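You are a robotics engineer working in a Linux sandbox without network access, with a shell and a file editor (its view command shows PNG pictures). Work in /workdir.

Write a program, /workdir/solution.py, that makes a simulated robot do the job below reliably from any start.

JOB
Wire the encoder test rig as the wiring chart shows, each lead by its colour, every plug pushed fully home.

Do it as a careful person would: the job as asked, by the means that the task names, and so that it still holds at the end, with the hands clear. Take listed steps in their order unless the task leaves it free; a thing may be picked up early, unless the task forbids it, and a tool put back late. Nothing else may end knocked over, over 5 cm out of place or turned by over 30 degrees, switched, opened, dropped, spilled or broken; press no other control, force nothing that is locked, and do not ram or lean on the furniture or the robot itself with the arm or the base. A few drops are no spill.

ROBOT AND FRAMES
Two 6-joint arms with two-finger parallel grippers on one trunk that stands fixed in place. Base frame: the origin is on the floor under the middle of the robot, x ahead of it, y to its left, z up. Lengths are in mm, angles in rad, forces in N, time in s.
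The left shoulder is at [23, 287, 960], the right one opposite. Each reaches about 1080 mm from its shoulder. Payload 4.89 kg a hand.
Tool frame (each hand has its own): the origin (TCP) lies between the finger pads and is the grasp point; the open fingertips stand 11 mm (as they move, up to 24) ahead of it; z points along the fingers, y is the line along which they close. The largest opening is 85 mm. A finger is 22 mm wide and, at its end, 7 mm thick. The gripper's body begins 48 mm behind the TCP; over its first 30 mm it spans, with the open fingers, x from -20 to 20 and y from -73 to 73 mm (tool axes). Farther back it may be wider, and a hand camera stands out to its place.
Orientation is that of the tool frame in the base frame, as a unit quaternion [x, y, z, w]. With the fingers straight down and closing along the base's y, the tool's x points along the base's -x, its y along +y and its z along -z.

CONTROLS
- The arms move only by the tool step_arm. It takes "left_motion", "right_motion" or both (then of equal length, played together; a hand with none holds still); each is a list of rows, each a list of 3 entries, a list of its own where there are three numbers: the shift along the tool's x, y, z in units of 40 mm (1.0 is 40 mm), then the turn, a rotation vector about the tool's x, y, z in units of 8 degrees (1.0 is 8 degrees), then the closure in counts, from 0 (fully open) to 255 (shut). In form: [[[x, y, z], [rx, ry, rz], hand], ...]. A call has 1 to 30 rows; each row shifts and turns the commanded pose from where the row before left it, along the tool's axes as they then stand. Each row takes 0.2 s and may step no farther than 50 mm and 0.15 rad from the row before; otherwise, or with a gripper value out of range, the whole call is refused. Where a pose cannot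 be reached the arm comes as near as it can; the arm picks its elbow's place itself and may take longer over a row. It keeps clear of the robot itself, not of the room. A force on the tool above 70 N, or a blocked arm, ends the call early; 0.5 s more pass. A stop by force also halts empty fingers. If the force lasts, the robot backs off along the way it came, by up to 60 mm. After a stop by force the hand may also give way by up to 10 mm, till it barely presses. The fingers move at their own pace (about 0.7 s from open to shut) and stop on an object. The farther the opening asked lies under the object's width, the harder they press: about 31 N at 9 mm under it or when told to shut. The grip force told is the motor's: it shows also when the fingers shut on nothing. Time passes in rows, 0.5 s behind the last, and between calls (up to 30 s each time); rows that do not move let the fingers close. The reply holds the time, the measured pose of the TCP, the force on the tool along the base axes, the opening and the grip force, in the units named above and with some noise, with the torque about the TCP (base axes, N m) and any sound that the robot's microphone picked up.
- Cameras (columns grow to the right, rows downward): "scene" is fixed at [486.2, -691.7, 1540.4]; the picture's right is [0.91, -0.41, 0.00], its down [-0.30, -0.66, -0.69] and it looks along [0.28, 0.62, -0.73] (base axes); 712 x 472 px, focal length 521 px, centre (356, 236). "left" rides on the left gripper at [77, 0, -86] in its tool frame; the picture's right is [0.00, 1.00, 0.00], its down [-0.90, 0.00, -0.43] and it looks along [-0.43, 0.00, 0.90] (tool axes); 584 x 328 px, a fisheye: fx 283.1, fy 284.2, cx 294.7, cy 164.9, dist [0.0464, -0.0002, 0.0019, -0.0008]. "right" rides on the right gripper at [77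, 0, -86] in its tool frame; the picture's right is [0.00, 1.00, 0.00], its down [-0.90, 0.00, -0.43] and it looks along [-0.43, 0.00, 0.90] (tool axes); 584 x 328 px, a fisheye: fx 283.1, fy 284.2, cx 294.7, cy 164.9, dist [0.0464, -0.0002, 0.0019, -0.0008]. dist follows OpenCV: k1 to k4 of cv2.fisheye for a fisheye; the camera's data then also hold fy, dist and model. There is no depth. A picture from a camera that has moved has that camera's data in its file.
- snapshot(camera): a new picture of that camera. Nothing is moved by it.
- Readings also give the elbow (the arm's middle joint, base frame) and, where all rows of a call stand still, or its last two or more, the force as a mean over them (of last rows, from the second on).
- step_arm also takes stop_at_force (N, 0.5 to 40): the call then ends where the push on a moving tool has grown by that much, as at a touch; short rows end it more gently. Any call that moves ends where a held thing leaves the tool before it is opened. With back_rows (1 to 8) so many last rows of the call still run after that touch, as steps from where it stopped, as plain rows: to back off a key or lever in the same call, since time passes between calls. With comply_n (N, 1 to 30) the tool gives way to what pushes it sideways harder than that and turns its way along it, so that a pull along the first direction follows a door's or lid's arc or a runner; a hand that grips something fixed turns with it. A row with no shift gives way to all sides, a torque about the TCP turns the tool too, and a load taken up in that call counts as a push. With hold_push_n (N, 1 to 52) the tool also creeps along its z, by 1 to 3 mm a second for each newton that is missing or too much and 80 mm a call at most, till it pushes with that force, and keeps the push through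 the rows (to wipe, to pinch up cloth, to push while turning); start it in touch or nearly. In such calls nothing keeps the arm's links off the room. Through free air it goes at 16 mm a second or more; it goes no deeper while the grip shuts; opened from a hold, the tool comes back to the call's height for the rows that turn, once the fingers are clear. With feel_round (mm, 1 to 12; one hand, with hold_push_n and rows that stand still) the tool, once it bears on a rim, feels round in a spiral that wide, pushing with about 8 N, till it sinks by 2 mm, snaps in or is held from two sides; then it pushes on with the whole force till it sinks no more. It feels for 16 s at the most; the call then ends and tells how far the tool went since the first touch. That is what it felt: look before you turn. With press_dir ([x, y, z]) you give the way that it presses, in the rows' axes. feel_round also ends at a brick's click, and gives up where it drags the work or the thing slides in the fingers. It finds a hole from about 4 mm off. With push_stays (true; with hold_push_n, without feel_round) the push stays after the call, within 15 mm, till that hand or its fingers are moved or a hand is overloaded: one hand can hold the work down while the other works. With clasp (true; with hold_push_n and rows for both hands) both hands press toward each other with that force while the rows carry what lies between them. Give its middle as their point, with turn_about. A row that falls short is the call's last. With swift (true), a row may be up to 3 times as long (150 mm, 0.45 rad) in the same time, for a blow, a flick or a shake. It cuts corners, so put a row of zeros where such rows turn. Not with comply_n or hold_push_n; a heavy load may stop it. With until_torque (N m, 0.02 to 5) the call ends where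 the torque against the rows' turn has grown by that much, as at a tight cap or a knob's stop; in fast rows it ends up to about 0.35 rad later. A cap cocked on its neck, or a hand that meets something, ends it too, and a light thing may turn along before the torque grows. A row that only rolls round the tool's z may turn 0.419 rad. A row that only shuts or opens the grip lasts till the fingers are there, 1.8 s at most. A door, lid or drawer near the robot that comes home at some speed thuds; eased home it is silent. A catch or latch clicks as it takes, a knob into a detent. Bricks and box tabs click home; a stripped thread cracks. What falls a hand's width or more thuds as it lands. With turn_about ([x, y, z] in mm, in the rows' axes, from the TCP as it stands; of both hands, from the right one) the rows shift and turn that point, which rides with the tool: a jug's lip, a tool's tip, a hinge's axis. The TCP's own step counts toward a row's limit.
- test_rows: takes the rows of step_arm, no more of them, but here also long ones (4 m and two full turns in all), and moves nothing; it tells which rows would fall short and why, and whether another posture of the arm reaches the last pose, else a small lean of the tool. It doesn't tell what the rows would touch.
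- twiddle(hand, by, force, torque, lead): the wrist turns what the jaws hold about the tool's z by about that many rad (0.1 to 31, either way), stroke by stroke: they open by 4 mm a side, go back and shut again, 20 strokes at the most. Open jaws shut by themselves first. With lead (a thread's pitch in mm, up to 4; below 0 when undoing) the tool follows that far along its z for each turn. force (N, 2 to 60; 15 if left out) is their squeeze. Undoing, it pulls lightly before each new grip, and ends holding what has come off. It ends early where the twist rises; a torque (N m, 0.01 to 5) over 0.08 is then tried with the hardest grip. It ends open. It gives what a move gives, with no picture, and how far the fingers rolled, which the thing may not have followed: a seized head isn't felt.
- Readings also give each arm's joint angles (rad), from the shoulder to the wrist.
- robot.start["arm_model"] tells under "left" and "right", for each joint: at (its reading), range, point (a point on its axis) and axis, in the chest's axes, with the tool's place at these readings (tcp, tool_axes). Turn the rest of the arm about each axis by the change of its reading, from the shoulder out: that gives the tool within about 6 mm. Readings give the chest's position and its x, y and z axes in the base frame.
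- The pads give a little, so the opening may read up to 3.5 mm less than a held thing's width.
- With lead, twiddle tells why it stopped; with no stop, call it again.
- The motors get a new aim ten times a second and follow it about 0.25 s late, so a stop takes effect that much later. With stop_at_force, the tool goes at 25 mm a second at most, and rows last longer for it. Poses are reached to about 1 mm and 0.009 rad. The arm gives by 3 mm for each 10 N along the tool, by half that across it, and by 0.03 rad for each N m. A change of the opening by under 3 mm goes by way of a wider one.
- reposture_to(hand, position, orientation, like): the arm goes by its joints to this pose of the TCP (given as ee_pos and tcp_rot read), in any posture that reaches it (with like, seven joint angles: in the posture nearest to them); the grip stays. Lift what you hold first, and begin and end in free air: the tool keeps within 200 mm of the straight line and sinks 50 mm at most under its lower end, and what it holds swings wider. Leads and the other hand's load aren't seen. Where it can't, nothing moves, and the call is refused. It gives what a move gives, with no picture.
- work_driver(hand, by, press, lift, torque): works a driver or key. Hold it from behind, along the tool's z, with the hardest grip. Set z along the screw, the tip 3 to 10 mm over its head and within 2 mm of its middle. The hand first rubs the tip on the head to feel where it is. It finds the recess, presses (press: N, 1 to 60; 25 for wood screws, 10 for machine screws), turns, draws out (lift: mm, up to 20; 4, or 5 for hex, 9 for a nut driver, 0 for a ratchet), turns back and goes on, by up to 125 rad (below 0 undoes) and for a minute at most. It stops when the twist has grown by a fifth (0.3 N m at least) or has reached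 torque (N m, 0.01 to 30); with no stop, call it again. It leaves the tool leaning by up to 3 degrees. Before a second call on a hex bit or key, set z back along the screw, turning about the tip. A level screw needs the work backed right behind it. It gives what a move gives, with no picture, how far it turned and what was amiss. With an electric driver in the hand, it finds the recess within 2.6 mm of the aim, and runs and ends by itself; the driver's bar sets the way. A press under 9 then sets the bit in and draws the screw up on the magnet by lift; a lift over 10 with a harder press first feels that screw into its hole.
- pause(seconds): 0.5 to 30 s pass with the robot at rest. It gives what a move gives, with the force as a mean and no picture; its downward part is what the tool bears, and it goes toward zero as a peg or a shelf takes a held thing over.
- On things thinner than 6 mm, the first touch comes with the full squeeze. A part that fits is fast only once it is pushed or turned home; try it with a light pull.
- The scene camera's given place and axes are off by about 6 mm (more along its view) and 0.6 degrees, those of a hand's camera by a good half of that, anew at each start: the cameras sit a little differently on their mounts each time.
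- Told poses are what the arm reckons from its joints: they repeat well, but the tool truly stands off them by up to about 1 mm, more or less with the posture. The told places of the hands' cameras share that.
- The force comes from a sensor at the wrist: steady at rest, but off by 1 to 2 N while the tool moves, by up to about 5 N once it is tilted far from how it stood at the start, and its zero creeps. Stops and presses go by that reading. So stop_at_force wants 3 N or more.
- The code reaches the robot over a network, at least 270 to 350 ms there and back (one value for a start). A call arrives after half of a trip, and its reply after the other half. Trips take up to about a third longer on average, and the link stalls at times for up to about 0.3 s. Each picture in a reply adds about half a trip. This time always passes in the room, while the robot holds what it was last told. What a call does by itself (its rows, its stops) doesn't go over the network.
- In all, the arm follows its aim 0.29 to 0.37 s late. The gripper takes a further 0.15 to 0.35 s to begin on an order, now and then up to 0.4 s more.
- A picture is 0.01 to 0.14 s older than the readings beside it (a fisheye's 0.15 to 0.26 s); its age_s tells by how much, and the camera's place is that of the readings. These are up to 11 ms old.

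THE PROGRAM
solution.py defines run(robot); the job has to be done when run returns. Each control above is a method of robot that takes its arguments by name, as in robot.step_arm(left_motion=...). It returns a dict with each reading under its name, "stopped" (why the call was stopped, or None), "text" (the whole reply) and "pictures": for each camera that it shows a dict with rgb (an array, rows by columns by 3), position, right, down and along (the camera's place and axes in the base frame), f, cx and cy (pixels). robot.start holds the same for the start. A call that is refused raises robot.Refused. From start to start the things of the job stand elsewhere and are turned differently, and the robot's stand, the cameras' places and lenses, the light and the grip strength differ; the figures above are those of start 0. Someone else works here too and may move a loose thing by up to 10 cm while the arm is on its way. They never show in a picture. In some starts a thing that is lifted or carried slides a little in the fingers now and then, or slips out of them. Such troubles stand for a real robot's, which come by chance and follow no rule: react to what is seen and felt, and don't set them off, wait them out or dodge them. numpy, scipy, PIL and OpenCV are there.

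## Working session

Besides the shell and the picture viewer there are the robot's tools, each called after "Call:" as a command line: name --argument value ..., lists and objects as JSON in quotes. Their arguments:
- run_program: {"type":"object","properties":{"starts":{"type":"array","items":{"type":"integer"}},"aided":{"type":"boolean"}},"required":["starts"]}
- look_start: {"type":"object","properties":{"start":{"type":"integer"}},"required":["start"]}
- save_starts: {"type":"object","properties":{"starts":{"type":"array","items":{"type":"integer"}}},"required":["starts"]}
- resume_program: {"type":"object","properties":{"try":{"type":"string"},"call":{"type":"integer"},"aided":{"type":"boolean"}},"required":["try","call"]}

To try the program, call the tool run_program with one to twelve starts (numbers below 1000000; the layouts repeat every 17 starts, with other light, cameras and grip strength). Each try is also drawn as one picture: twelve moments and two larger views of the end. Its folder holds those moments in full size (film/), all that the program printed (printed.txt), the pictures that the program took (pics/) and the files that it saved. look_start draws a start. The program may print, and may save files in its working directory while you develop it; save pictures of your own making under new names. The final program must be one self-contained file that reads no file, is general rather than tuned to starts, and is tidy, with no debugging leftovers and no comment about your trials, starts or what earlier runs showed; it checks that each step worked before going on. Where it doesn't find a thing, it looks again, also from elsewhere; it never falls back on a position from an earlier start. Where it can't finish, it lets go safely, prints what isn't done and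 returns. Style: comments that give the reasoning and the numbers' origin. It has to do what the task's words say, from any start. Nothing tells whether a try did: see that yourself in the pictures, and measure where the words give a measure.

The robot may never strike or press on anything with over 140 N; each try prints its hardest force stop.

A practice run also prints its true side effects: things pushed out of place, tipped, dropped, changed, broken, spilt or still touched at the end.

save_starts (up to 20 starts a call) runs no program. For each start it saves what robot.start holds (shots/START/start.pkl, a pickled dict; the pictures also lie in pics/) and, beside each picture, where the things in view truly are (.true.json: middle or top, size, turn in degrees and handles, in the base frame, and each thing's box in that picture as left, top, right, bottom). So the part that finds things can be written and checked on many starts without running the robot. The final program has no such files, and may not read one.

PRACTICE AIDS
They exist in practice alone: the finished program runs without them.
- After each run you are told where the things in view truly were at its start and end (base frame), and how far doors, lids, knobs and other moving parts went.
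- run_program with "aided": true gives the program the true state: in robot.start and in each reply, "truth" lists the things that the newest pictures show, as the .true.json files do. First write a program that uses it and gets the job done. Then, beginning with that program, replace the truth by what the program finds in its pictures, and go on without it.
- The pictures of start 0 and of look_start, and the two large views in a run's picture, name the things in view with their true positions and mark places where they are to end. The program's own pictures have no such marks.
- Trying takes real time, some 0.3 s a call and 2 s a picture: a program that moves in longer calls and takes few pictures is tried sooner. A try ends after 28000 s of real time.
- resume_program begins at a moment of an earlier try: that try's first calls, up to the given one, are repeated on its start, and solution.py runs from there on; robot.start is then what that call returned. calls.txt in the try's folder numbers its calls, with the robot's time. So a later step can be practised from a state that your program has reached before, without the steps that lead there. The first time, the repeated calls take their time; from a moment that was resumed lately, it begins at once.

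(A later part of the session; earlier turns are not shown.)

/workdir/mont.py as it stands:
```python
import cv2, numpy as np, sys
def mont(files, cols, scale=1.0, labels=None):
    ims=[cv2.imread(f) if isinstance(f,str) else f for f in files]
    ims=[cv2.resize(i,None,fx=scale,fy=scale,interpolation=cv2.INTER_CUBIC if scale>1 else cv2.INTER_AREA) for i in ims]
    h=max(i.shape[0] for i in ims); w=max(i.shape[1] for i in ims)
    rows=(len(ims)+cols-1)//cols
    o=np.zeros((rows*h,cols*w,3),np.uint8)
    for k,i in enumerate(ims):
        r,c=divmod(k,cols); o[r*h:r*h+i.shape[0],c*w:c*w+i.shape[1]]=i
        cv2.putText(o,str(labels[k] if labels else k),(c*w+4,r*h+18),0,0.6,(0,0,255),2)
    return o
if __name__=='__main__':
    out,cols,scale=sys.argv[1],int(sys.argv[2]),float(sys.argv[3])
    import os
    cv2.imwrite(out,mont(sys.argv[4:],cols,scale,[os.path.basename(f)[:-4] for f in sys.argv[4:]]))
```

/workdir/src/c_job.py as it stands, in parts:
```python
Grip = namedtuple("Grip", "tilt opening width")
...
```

View /workdir/v/a.png

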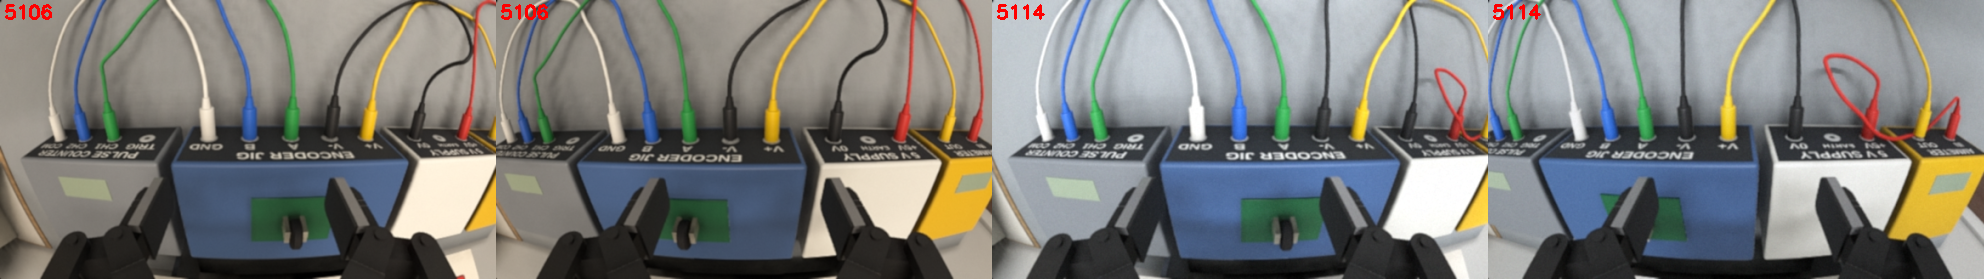

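```bash
cd /workdir && cat > story.sh <<'E'
#!/bin/sh
grep -v "^    go\|^    view\|chart\|order\|calib\|  check\|rings" $1/log.txt | sed 's/\[(.*//' | tr '\n' ' ' | sed 's/  map/\nmap/g' | tr -s ' ' | sed 's/Grip(tilt=0.0, opening=//; s/\(\.[0-9]\)[0-9]\{3,\}/\1/g' | cut -c1-${2:-260}
E
chmod +x story.sh; ./story.sh runs/013_start5106; echo; n=$(grep -n "CONNECT black V-" runs/013_start5106/log.txt | cut -d: -f1); sed -n "$n,$((n+22))p" runs/013_start5106/log.txt | cut -c1-250 | sed 's/stopped in row//; s/(right hand): //; s/(left hand): //; s/the force on the tool changed by as much as was asked; the commanded pose now l.\{0,3\}/FORCE/' | tr -s ' '; grep "check" runs/013_start5106/log.txt | grep -v view; python3 mont.py v/a.png 3 0.6 $(for i in 04 05 06 07 08 09 10 11 12 13 14 15 16 17 18 19 20 21 22 23 24 25 26 27; do echo runs/013_start5106/map$i.jpg; done)
```

```text
edge 284.0 
map 0 DRAW black [ 809.61 -145.29 0.16] k 29 by 124.5 24.9 124.5 near 0.75 [ 0.81 0.59 -0.12] [] touch -0.14 
map 1 CONNECT white GND right [ 836.12 -189.35 -0.05] near 0.92 [ 0.2 -0.45 -0.01] [] touch -0.2 depth [16.43 0.01 -0.61] True depth2 [16.63 0.01 -0.51] True 
map 2 CONNECT white COM right [ 832.36 -272.68 -0.33] near 0.92 [-0.24 0.07 -0. ] [] touch 0.1 depth [15.52 -0.23 -0.5 ] True depth2 [15.52 -0.13 -0.5 ] True 
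map 3 
map 4 DRAW red [744.36 43.95 0.17] k 20 by 59.2 -5.9 59.2 near 0.91 [ 0. 0. -0.06] [] touch -0.14 
map 5 SHIFT green [794.25 -17.53 -0.27] to [ 680.1 -195.23 -0.65] wish [ 690.1 -185.23] 17.5, width=12.0) cost 5.9 near 0.92 [ 0.18 -0.18 -0.01] [] touch -0.04 
map 6 CONNECT green A right [807.15 47.01 0.53] near 0.92 [ 0.47 0.38 -0.01] [] touch 0.0 depth [15.24 0.38 -0.84] True depth2 [15.44 0.38 -0.74] True 
map 7 DRAW red [726.85 -53.17 -0.38] k 17 by 41.7 20.8 41.7 near 0.93 [0. 0. 0.] [] touch -0.04 
map 8 SHIFT green [ 667.15 -169.43 -1.36] to [ 680.1 -219.43 -0.4 ] wish [ 685.1 -219.43] 11.0, width=4.0) cost 0.5 near 0.89 [ 0.99 0.17 -0.06] [] touch -0.04 
map 9 SHIFT green [ 631.26 -232.21 -1.39] to [ 695.1 -232.21 -0.43] wish [ 690.1 -232.21] 17.5, width=12.0) cost 2.4 near 0.92 [ 0.4 -0.81 -0.01] [] touch -0.14 
map 10 SEARCH black 1 
map 11 SEARCH black 2 
map 12 SEARCH black 3 
map 13 
map 14 DRAW red [ 714.89 -117.87 -0.55] k 10 by 29.7 14.8 29.7 near 0.94 [0.18 0.47 0. ] [] touch -0.24 
map 15 CONNECT green CH1 right [ 696.74 -205.94 -0.66] near 0.92 [ 0.55 -0.63 -0.01] [] touch -0.1 depth [11.53 0.01 -0.34] False CAUGHT True [0. 0.2 0. ] depth2 [15.93 0.11 -0.84] True 
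map 16 
map 17 CONNECT yellow OUT left [794.46 247.71 0.14] near 0.93 [ 1.19 0.89 -0.01] [] touch 0.1 depth [16.51 0.41 -0.62] True depth2 [16.91 0.41 -0.62] True 
map 18 CONNECT yellow V+ left [813.68 156.96 0.18] near 0.93 [ 0.95 0.97 -0. ] [] touch 0.0 depth [15.21 -0.3 -0.73] True depth2 [15.31 -0.4 -0.63] True 
map 19 SHIFT red [683.04 94.66 0.98] to [695.1 235.77 0.7 ] wish [690.1 265.77] 17.5, width=12.0) cost 8.0 near 0.93 [ 0.16 1.31 -0. ] [] touch -0.04 
map 20 SHIFT red [764.11 -98.93 -1.1 ] to [710.1 -48.93 -0.6 ] wish [764.11 -48.93] 11.0, width=4.0) cost 5.4 near 0.95 [0.88 0.48 0. ] [] touch 0.16 
map 21 CONNECT red +5V left [708.67 -49.5 -0.74] near 0.93 [0.9 0.65 0.01] [] touch 0.2 depth [15.94 -0.36 -0.34] True depth2 [16.34 -0.36 -0.44] True 
map 22 CONNECT red IN left [767.28 195.5 0.15] near 0.93 [ 0.81 1.07 -0.01] [] touch 0.1 depth [14.95 0.51 0.11] True depth2 [15.35 0.61 -0.19] True 
map 23 
map 24 SHIFT black [ 688.46 -159.25 -0.22] to [ 680.1 -109.25 0.12] wish [ 688.46 -109.25] 11.0, width=4.0) cost 45.8 near 0.82 [0.11 0.49 0.06] [] touch -0.14 
map 25 SHIFT black [ 677.55 -105.54 0.23] to [680.1 -55.54 0.21] wish [685.1 -55.54] 11.0, width=4.0) cost 0.5 near 0.8 [-1.09 -1.03 0.06] [] touch -0.04 
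map 26 SHIFT black [683.39 -56.51 0.09] to [680.1 -6.51 0.22] wish [685.1 -6.51] 11.0, width=4.0) cost 0.5 near 0.86 [-0.41 -0.28 0.06] [] touch -0.04 
map 27 SHIFT black [681.48 -11.45 0.08] to [680.1 38.55 0.22] wish [685.1 38.55] 11.0, width=4.0) cost 0.5 near 0.84 [-0.39 -0.31 0. ] [] touch -0.04 
map 28 CONNECT black V- right [681.62 -0.31 -0.88] near 0.85 [-0.22 -0.16 -0.02] [] touch 0.1 depth [15.07 -0.32 -0.56] True depth2 [15.17 -0.32 -0.66] True 
map 29 SHIFT black [792.23 30.93 1.76] to [695.1 68.77 0.23] wish [780.1 68.77] 11.0, width=4.0) cost 8.5 near 0.77 [-6.49 -0.35 -0.18] [] touch 0.06 
map 30 SHIFT black [738.5 30.15 1.44] to [695.1 68.77 0.23] wish [738.5 68.77] 11.0, width=4.0) cost 4.3 near 0.71 [-0.99 0.11 0. ] [] touch -0.04 
map 31 CONNECT black 0V left [647.62 43.12 1.57] near 0.85 [-0.88 -1.33 0.12] [] touch 0.2 depth [ 2.07 -0.11 0.54] False depth [6.77 0.29 3.14] False CAUGHT True [0. 0.2 0. ] depth2 [ 7.37 -0.01 3.04] False REGRIP depth2 [16.67 -0.11 0.74] 12.3 True 
map 32 
map 33 SHIFT blue [ 817.26 -336.48 0.54] to [ 695.1 -138.23 0.68] wish [ 690.1 -138.23] 17.5, width=12.0) cost 0.5 near 0.93 [-0.15 0.58 0.01] [] touch -0.24 
map 34 CONNECT blue CH2 right [ 815.75 -366.02 -0.49] near 0.93 [ 0.1 0.3 -0. ] [] touch -0.1 depth [15.19 -0.53 -0.47] True depth2 [16.39 -0.43 -0.97] True 
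map 35 CONNECT blue B right [ 699. -135.57 1.27] near 0.93 [-0.08 0.48 -0.01] [] touch -0.2 depth [14.54 -0.14 -0.8 ] True depth2 [14.54 -0.24 -0.8 ] True 
map 36 [] 

CONNECT black V- right [681.62 -0.31 -0.88]
 go r [677. 5.3 834.1] err [-0.2 -1.2 -0.1] [-5. -0. 1.] F [-1.0, 0.6, -0.4] o 17.3 t 794.7 
 view 83 near black real 1459
 near 0.85 [-0.22 -0.16 -0.02] []
 go r [676.9 5.3 788.1] err [-0.5 -0.4 0.3] [-1. 3. -0.] F [-1.2, 0.2, -0.6] o 17.3 t 797.2 
 go r [676.9 5.3 762.1] err [0.9 0.1 4.1] F [-1.3, 0.2, 0.2] o 17.3 t 800.0 10 the force on the tool changed by as much as was asked; the commanded pose now 
 touch 0.1
 go r [677.8 5.4 766.7] err [ 0. 0. -0.4] F [-1.1, 0.3, -0.4] o 12.3 t 802.4 
 go r [849.2 -24.2 792.5] err [-0.6 0.2 0. ] F [-1.6, 0.5, -0.9] o 12.3 t 812.3 
 view 84 mouth real 1497
 rings [ 0.17 -0.15 0.05]
 go r [851.2 -24.2 792.5] err [ 0.1 -0.4 0.1] [-4. 2. -2.] F [-1.5, 0.3, -1.2] o 12.3 t 814.4 
 go r [879.2 -24.2 792.5] err [-8.9 -0.3 -0.6] F [-1.4, -0.6, -0.9] o 12.3 t 817.3 10 the force on the tool changed by as much as was asked; the commanded pose now snap
 depth [15.07 -0.32 -0.56] True
 go r [884.3 -24.5 791.9] err [-13.9 0. -0.1] F [-1.6, -0.6, -1.8] o 12.3 t 819.0 4 FORCE
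 depth2 [15.17 -0.32 -0.66] True
 go r [870.8 -24. 792.2] err [0. 0. 0.] F [-0.8, 0.0, -0.4] o 18.4 t 820.6 
 go r [870.8 -24. 822.2] err [0.1 0.2 0.1] F [-1.2, 0.4, 0.0] o 18.4 t 822.0 
 go r [870.9 -23.8 855. ] err [-0.5 0.2 -0.2] F [-0.4, 0.1, -0.7] o 18.4 t 823.3 
 go r [ 760.1 22.3 1015. ] err [ 0.8 -0.5 1.3] [ 0. -2. 2.] F [-0.8, 1.2, 0.6] o 83.2 t 825.7 
 view 85 top real 1523
 map 29 [('blue', [816.0, -337.0], 30, 'free', {}), ('blue', [860.0, -409.0], 30, 'free', {}), ('black', [792.0, 31.0], 101, 'BLK', {})]
 order ('black', 'blue') -0.1 [('blue', 'black')]
  check CH1 green 0.76 proud 0.72 aside 0.27 0
  check CH2 blue 0.77 proud 0.79 aside -0.22 0
  check COM white 0.76 proud -0.16 aside -0.22 0
  check A green 0.76 proud -0.32 aside -0.17 1
  check B blue 0.77 proud -0.3 aside -0.19 1
  check GND white 0.76 proud 0.74 aside -0.71 -2
  check 0V black 0.74 proud -1.55 aside -0.84 1
  check V+ yellow 0.76 proud -0.56 aside -0.31 0
  check V- black 0.78 proud 0.56 aside -0.36 -1
  check IN red 0.78 proud -0.17 aside 0.54 1
  check OUT yellow 0.78 proud -0.19 aside 0.7 1
  check +5V red 0.78 proud -0.17 aside 0.06 -1
```

View /workdir/v/a.png

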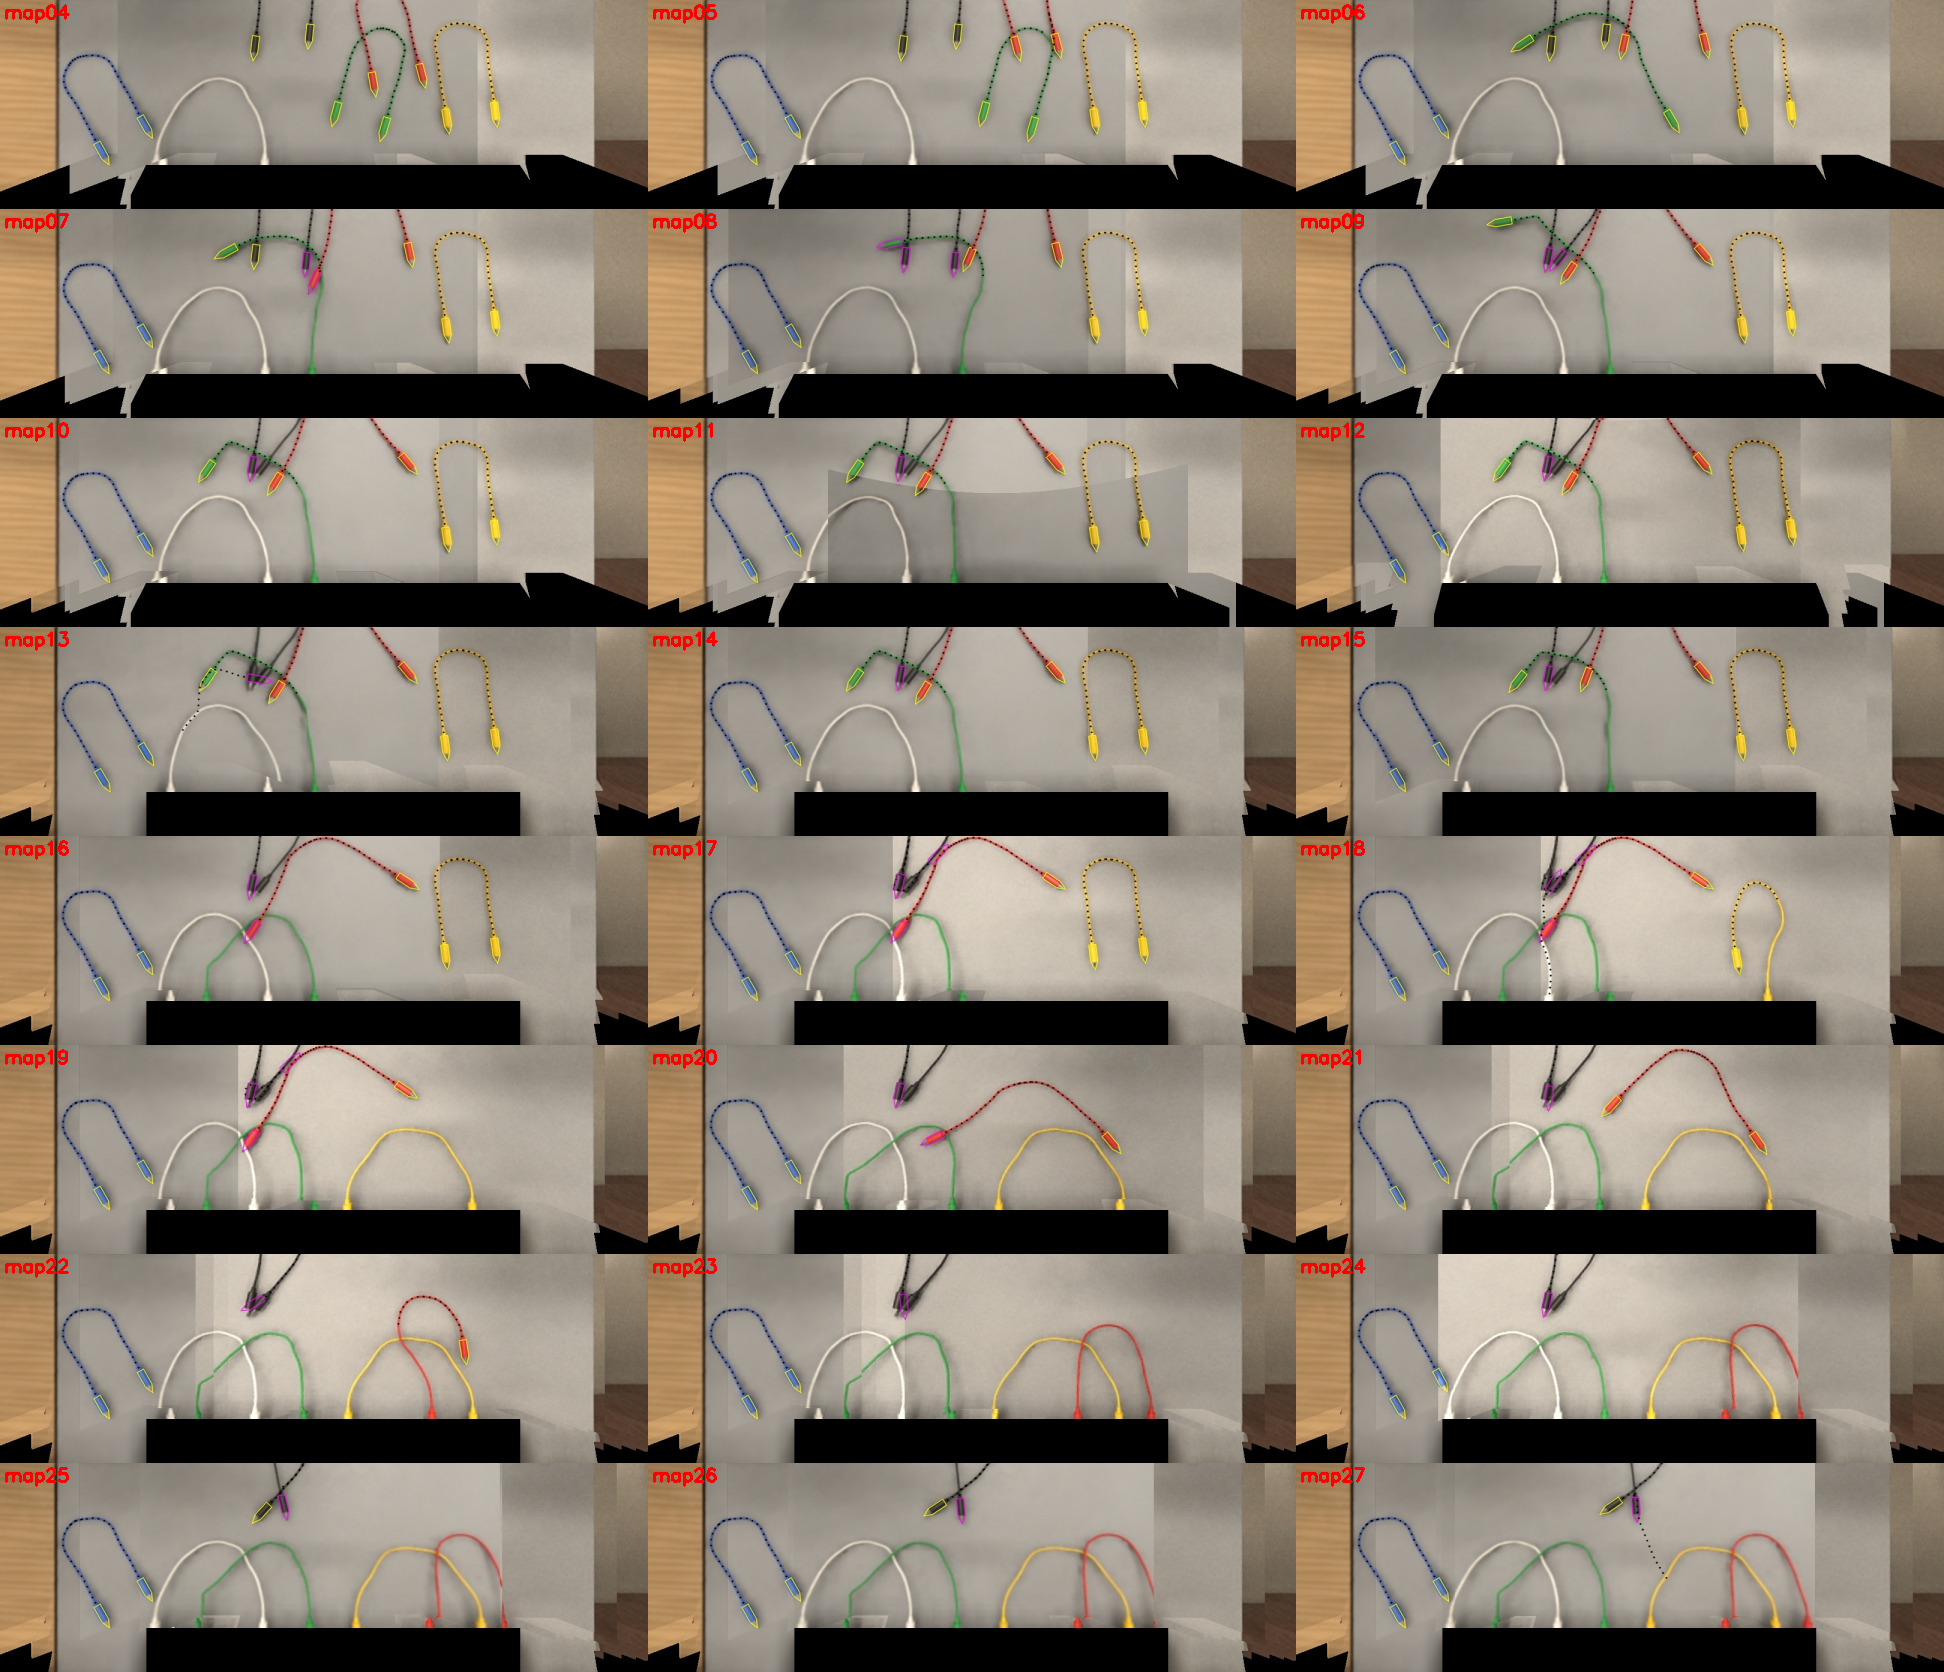

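```bash
cd /workdir && ./story.sh runs/013_start5114 230 | sed 's/wish \[[^]]*\]//; s/, width=[0-9.]*)//'; python3 mont.py v/a.png 3 0.6 $(for i in 03 04 05 06 07 08 09 10 11 12 13 14 15 16 17 18 19 20 21 22 23 24 25 26 27 28 29; do echo runs/013_start5114/map$i.jpg; done)
```

```text
edge 283.0 
map 0 DRAW black [768.41 -80.13 0.31] k 29 by 134.2 40.2 134.2 near 0.74 [ 0.71 0.71 -0.12] [] touch 0.26 
map 1 CONNECT white GND right [ 782.25 -151.2 -0.18] near 0.92 [ 0.86 -0.79 -0.02] [] touch 0.0 depth [16.08 -0.09 -0.57] True depth2 [16.08 0.11 -0.67] True 
map 2 CONNECT white COM right [ 766.86 -232.78 -0.47] near 0.92 [ 0.71 -0.28 0. ] [] touch 0.0 depth [14.64 -0.45 -0.27] True depth2 [14.64 -0.35 -0.27] True 
map 3 
map 4 DRAW yellow [731.17 306.59 0.04] k 29 by 96.9 -38.7 96.9 near 0.87 [ 0.47 0.18 -0.06] [] touch 0.16 
map 5 CONNECT red IN left [732. 258.69 0.24] near 0.93 [0.97 0.34 0. ] [] touch -0.1 depth [16.14 -0.15 -0.7 ] True depth2 [16.34 -0.15 -0.7 ] True 
map 6 DRAW green [733.12 125.39 -0.79] k 29 by 87.6 -8.7 87.6 near 0.79 [0. 0. 0.06] [] touch 0.06 
map 7 DRAW green [662.11 161.54 -0.83] k 17 by 27.9 -13.9 27.9 near 0.81 [-0.16 -0.99 0.06] [] touch 0.26 
map 8 DRAW red [669.53 169.14 -0.34] k 13 by 35.3 0.0 35.3 near 0.94 [ 1.49 0.15 -0.18] ['green'] 
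map 9 DRAW red [669.56 169.09 -0.34] k 15 by 35.3 -17.6 35.3 near 0.95 [ 1. -0.05 -0.06] [] touch 0.26 
map 10 SHIFT red [609.2 230.13 2.4 ] to [629.18 170.67 -0.33]  11.0 cost 5.5 near 0.95 [0.36 0.35 0.06] ['red'] 
map 11 SHIFT red [609.18 230.18 2.39] to [629.18 180.67 -0.31]  11.0 cost 4.9 near 0.59 [1.83 1.7 0.24] ['red'] 
map 12 SHIFT red [609.14 230.45 2.38] to [629.18 180.67 -0.31]  11.0 cost 4.8 near 0.71 [-8.96 0.87 -0.12] ['red'] 
map 13 SHIFT red [609.42 230.62 2.39] to [629.18 180.67 -0.31]  11.0 cost 4.7 near 0.98 [-7.99 0.36 0.06] ['green'] 
map 14 SHIFT red [609.32 230.42 2.39] to [629.18 180.67 -0.31]  11.0 cost 5.3 near 0.99 [-8.48 0.62 0.06] ['green'] 
map 15 SHIFT red [609.19 230.2 2.4 ] to [629.18 180.67 -0.31]  11.0 cost 4.9 near 1.0 [-7.44 0.94 0.12] [] touch 2.96 BADGRIP 11.5 
map 16 NUDGE red SHIFT green [622.03 85.58 -0.36] to [659.18 15.58 -0.48]  17.5 cost 2.5 near 0.92 [0.24 0.16 0.02] [] touch 0.36 
map 17 NUDGE red SHIFT green [659.04 17.62 -0.54] to [689.18 -52.38 -0.65]  17.5 cost 3.0 near 0.92 [ 0.25 -0.04 0.03] [] touch 0.16 
map 18 CONNECT red +5V left [610.5 218.92 2.93] near 0.9 [ 0.18 0.13 -0.03] [] touch 0.0 depth [14.2 -0.08 -0.62] True depth2 [14.2 0.02 -0.62] True 
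map 19 
map 20 SEARCH green 1 
map 21 DRAW green [814.11 181.76 -0.17] k 31 by 82.8 -16.5 28.1 near 0.88 [ 0.43 -0.25 -0.12] [] touch 0.16 
map 22 SEARCH green 2 
map 23 CONNECT black 0V left [611.01 -7.86 -0.15] near 0.93 [-0.83 -0.12 -0. ] [] touch 0.1 depth [14.3 -0.39 -0.29] True depth2 [14.4 -0.39 -0.29] True 
map 24 CONNECT black V- left [650.46 -86.43 -1.51] near 0.81 [ 0.33 -0.03 -0.01] [] touch -0.1 depth [13.38 -0.19 -0.26] True depth2 [13.38 -0.19 -0.16] True 
map 25 SHIFT green [683.68 -27.54 -1.1 ] to [ 644.18 -135.33 -0.7 ]  17.5 cost 0.9 near 0.92 [-0.62 -0.54 -0. ] [] touch 0.16 
map 26 SHIFT green [783.37 158.72 0.73] to [644.18 108.72 0.64]  11.0 cost 8.5 near 0.93 [ 1.76 -1.78 0.06] ['black'] 
map 27 DRAW green [783.05 157.17 0.73] k 29 by 79.2 -7.9 79.2 near 0.87 [0. 0. 0.] [] touch 0.46 
map 28 SHIFT green [720.63 131.7 0.56] to [749.18 81.7 0.51]  11.0 cost 2.8 near 0.8 [-0.56 0.83 -0.06] [] touch 0.06 
map 29 SHIFT green [700.98 116.95 0.62] to [749.18 66.95 0.47]  11.0 cost 6.8 near 0.86 [0. 0. 0.] [] touch 1.86 BADGRIP 10.7 
map 30 SHIFT green [701. 116.62 0.62] to [749.18 66.62 0.47]  11.0 cost 6.6 near 0.85 [ 0. 0. -0.06] [] touch 0.26 
map 31 SHIFT green [717.73 90.19 0.96] to [749.18 60.19 0.46]  11.0 cost 10.0 near 0.86 [ 0. 0. -0.06] [] touch 0.06 
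map 32 SHIFT green [716.82 95.22 1.24] to [614.18 45.22 0.42]  11.0 cost 10.2 near 0.79 [ 0. 0. -0.12] [] touch 0.06 
map 33 CONNECT green A left [614.19 42.22 0.18] near 0.92 [ 0.91 -0.11 -0. ] [] touch 0.2 depth [14.4 -0.45 0.15] True depth2 [14.5 -0.35 0.05] True 
map 34 CONNECT green CH1 right [ 673.11 -121.32 -0.54] near 0.92 [ 0.65 -0.4 0. ] [] touch -0.1 depth [14.77 -0.07 -0.3 ] True depth2 [14.97 -0.07 -0.2 ] True 
map 35 
map 36 SHIFT yellow [631.93 286.99 0.26] to [629.18 129.17 -0.62]  17.5 cost 1.0 near 0.93 [ 0.49 0.16 -0.01] [] touch 0.16 
map 37 CONNECT yellow OUT left [617.37 374.91 0.56] near 0.93 [ 0.46 0.08 -0.01] [] touch 0.2 depth [12.35 -0.37 -0.41] False CAUGHT True [0. 0.2 0. ] depth2 [12.55 -0.47 -0.31] False REGRIP depth2 [13.75 -0.07 0.09] 12.6 False 
map 38 CONNECT yellow V+ left [632.76 129.52 -1.37] near 0.93 [ 0.07 -0.13 0.01] [] touch 0.0 depth [13.88 0.24 0.05] True depth2 [14.08 0.24 0.35] True 
map 39 
map 40 SHIFT blue [ 769.1 -319.8 0.13] to [644.18 -88.33 0.7 ]  17.5 cost 0.5 near 0.93 [0.64 0.06 0.01] [] touch 0.16 
map 41 CONNECT blue CH2 right [ 734.91 -341.35 -0.67] near 0.93 [ 0.74 -0.74 -0. ] [] touch -0.1 depth [15.1 -0.24 -0.62] True depth2 [15.1 -0.14 -0.62] True 
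map 42 CONNECT blue B right [646.09 -86.24 1.28] near 0.93 [ 0.91 0.52 -0.01] [] touch 0.1 depth [15.88 -0.05 -0.79] True depth2 [15.98 -0.05 -0.69] True 
map 43 [] MEND 1 3.1 
map 44 [] MEND 1 3.0 MEND 7 2.0 MEND 8 2.0 MEND 9 2.2 
map 45 [] MEND 1 4.0 
map 46 [] 
```

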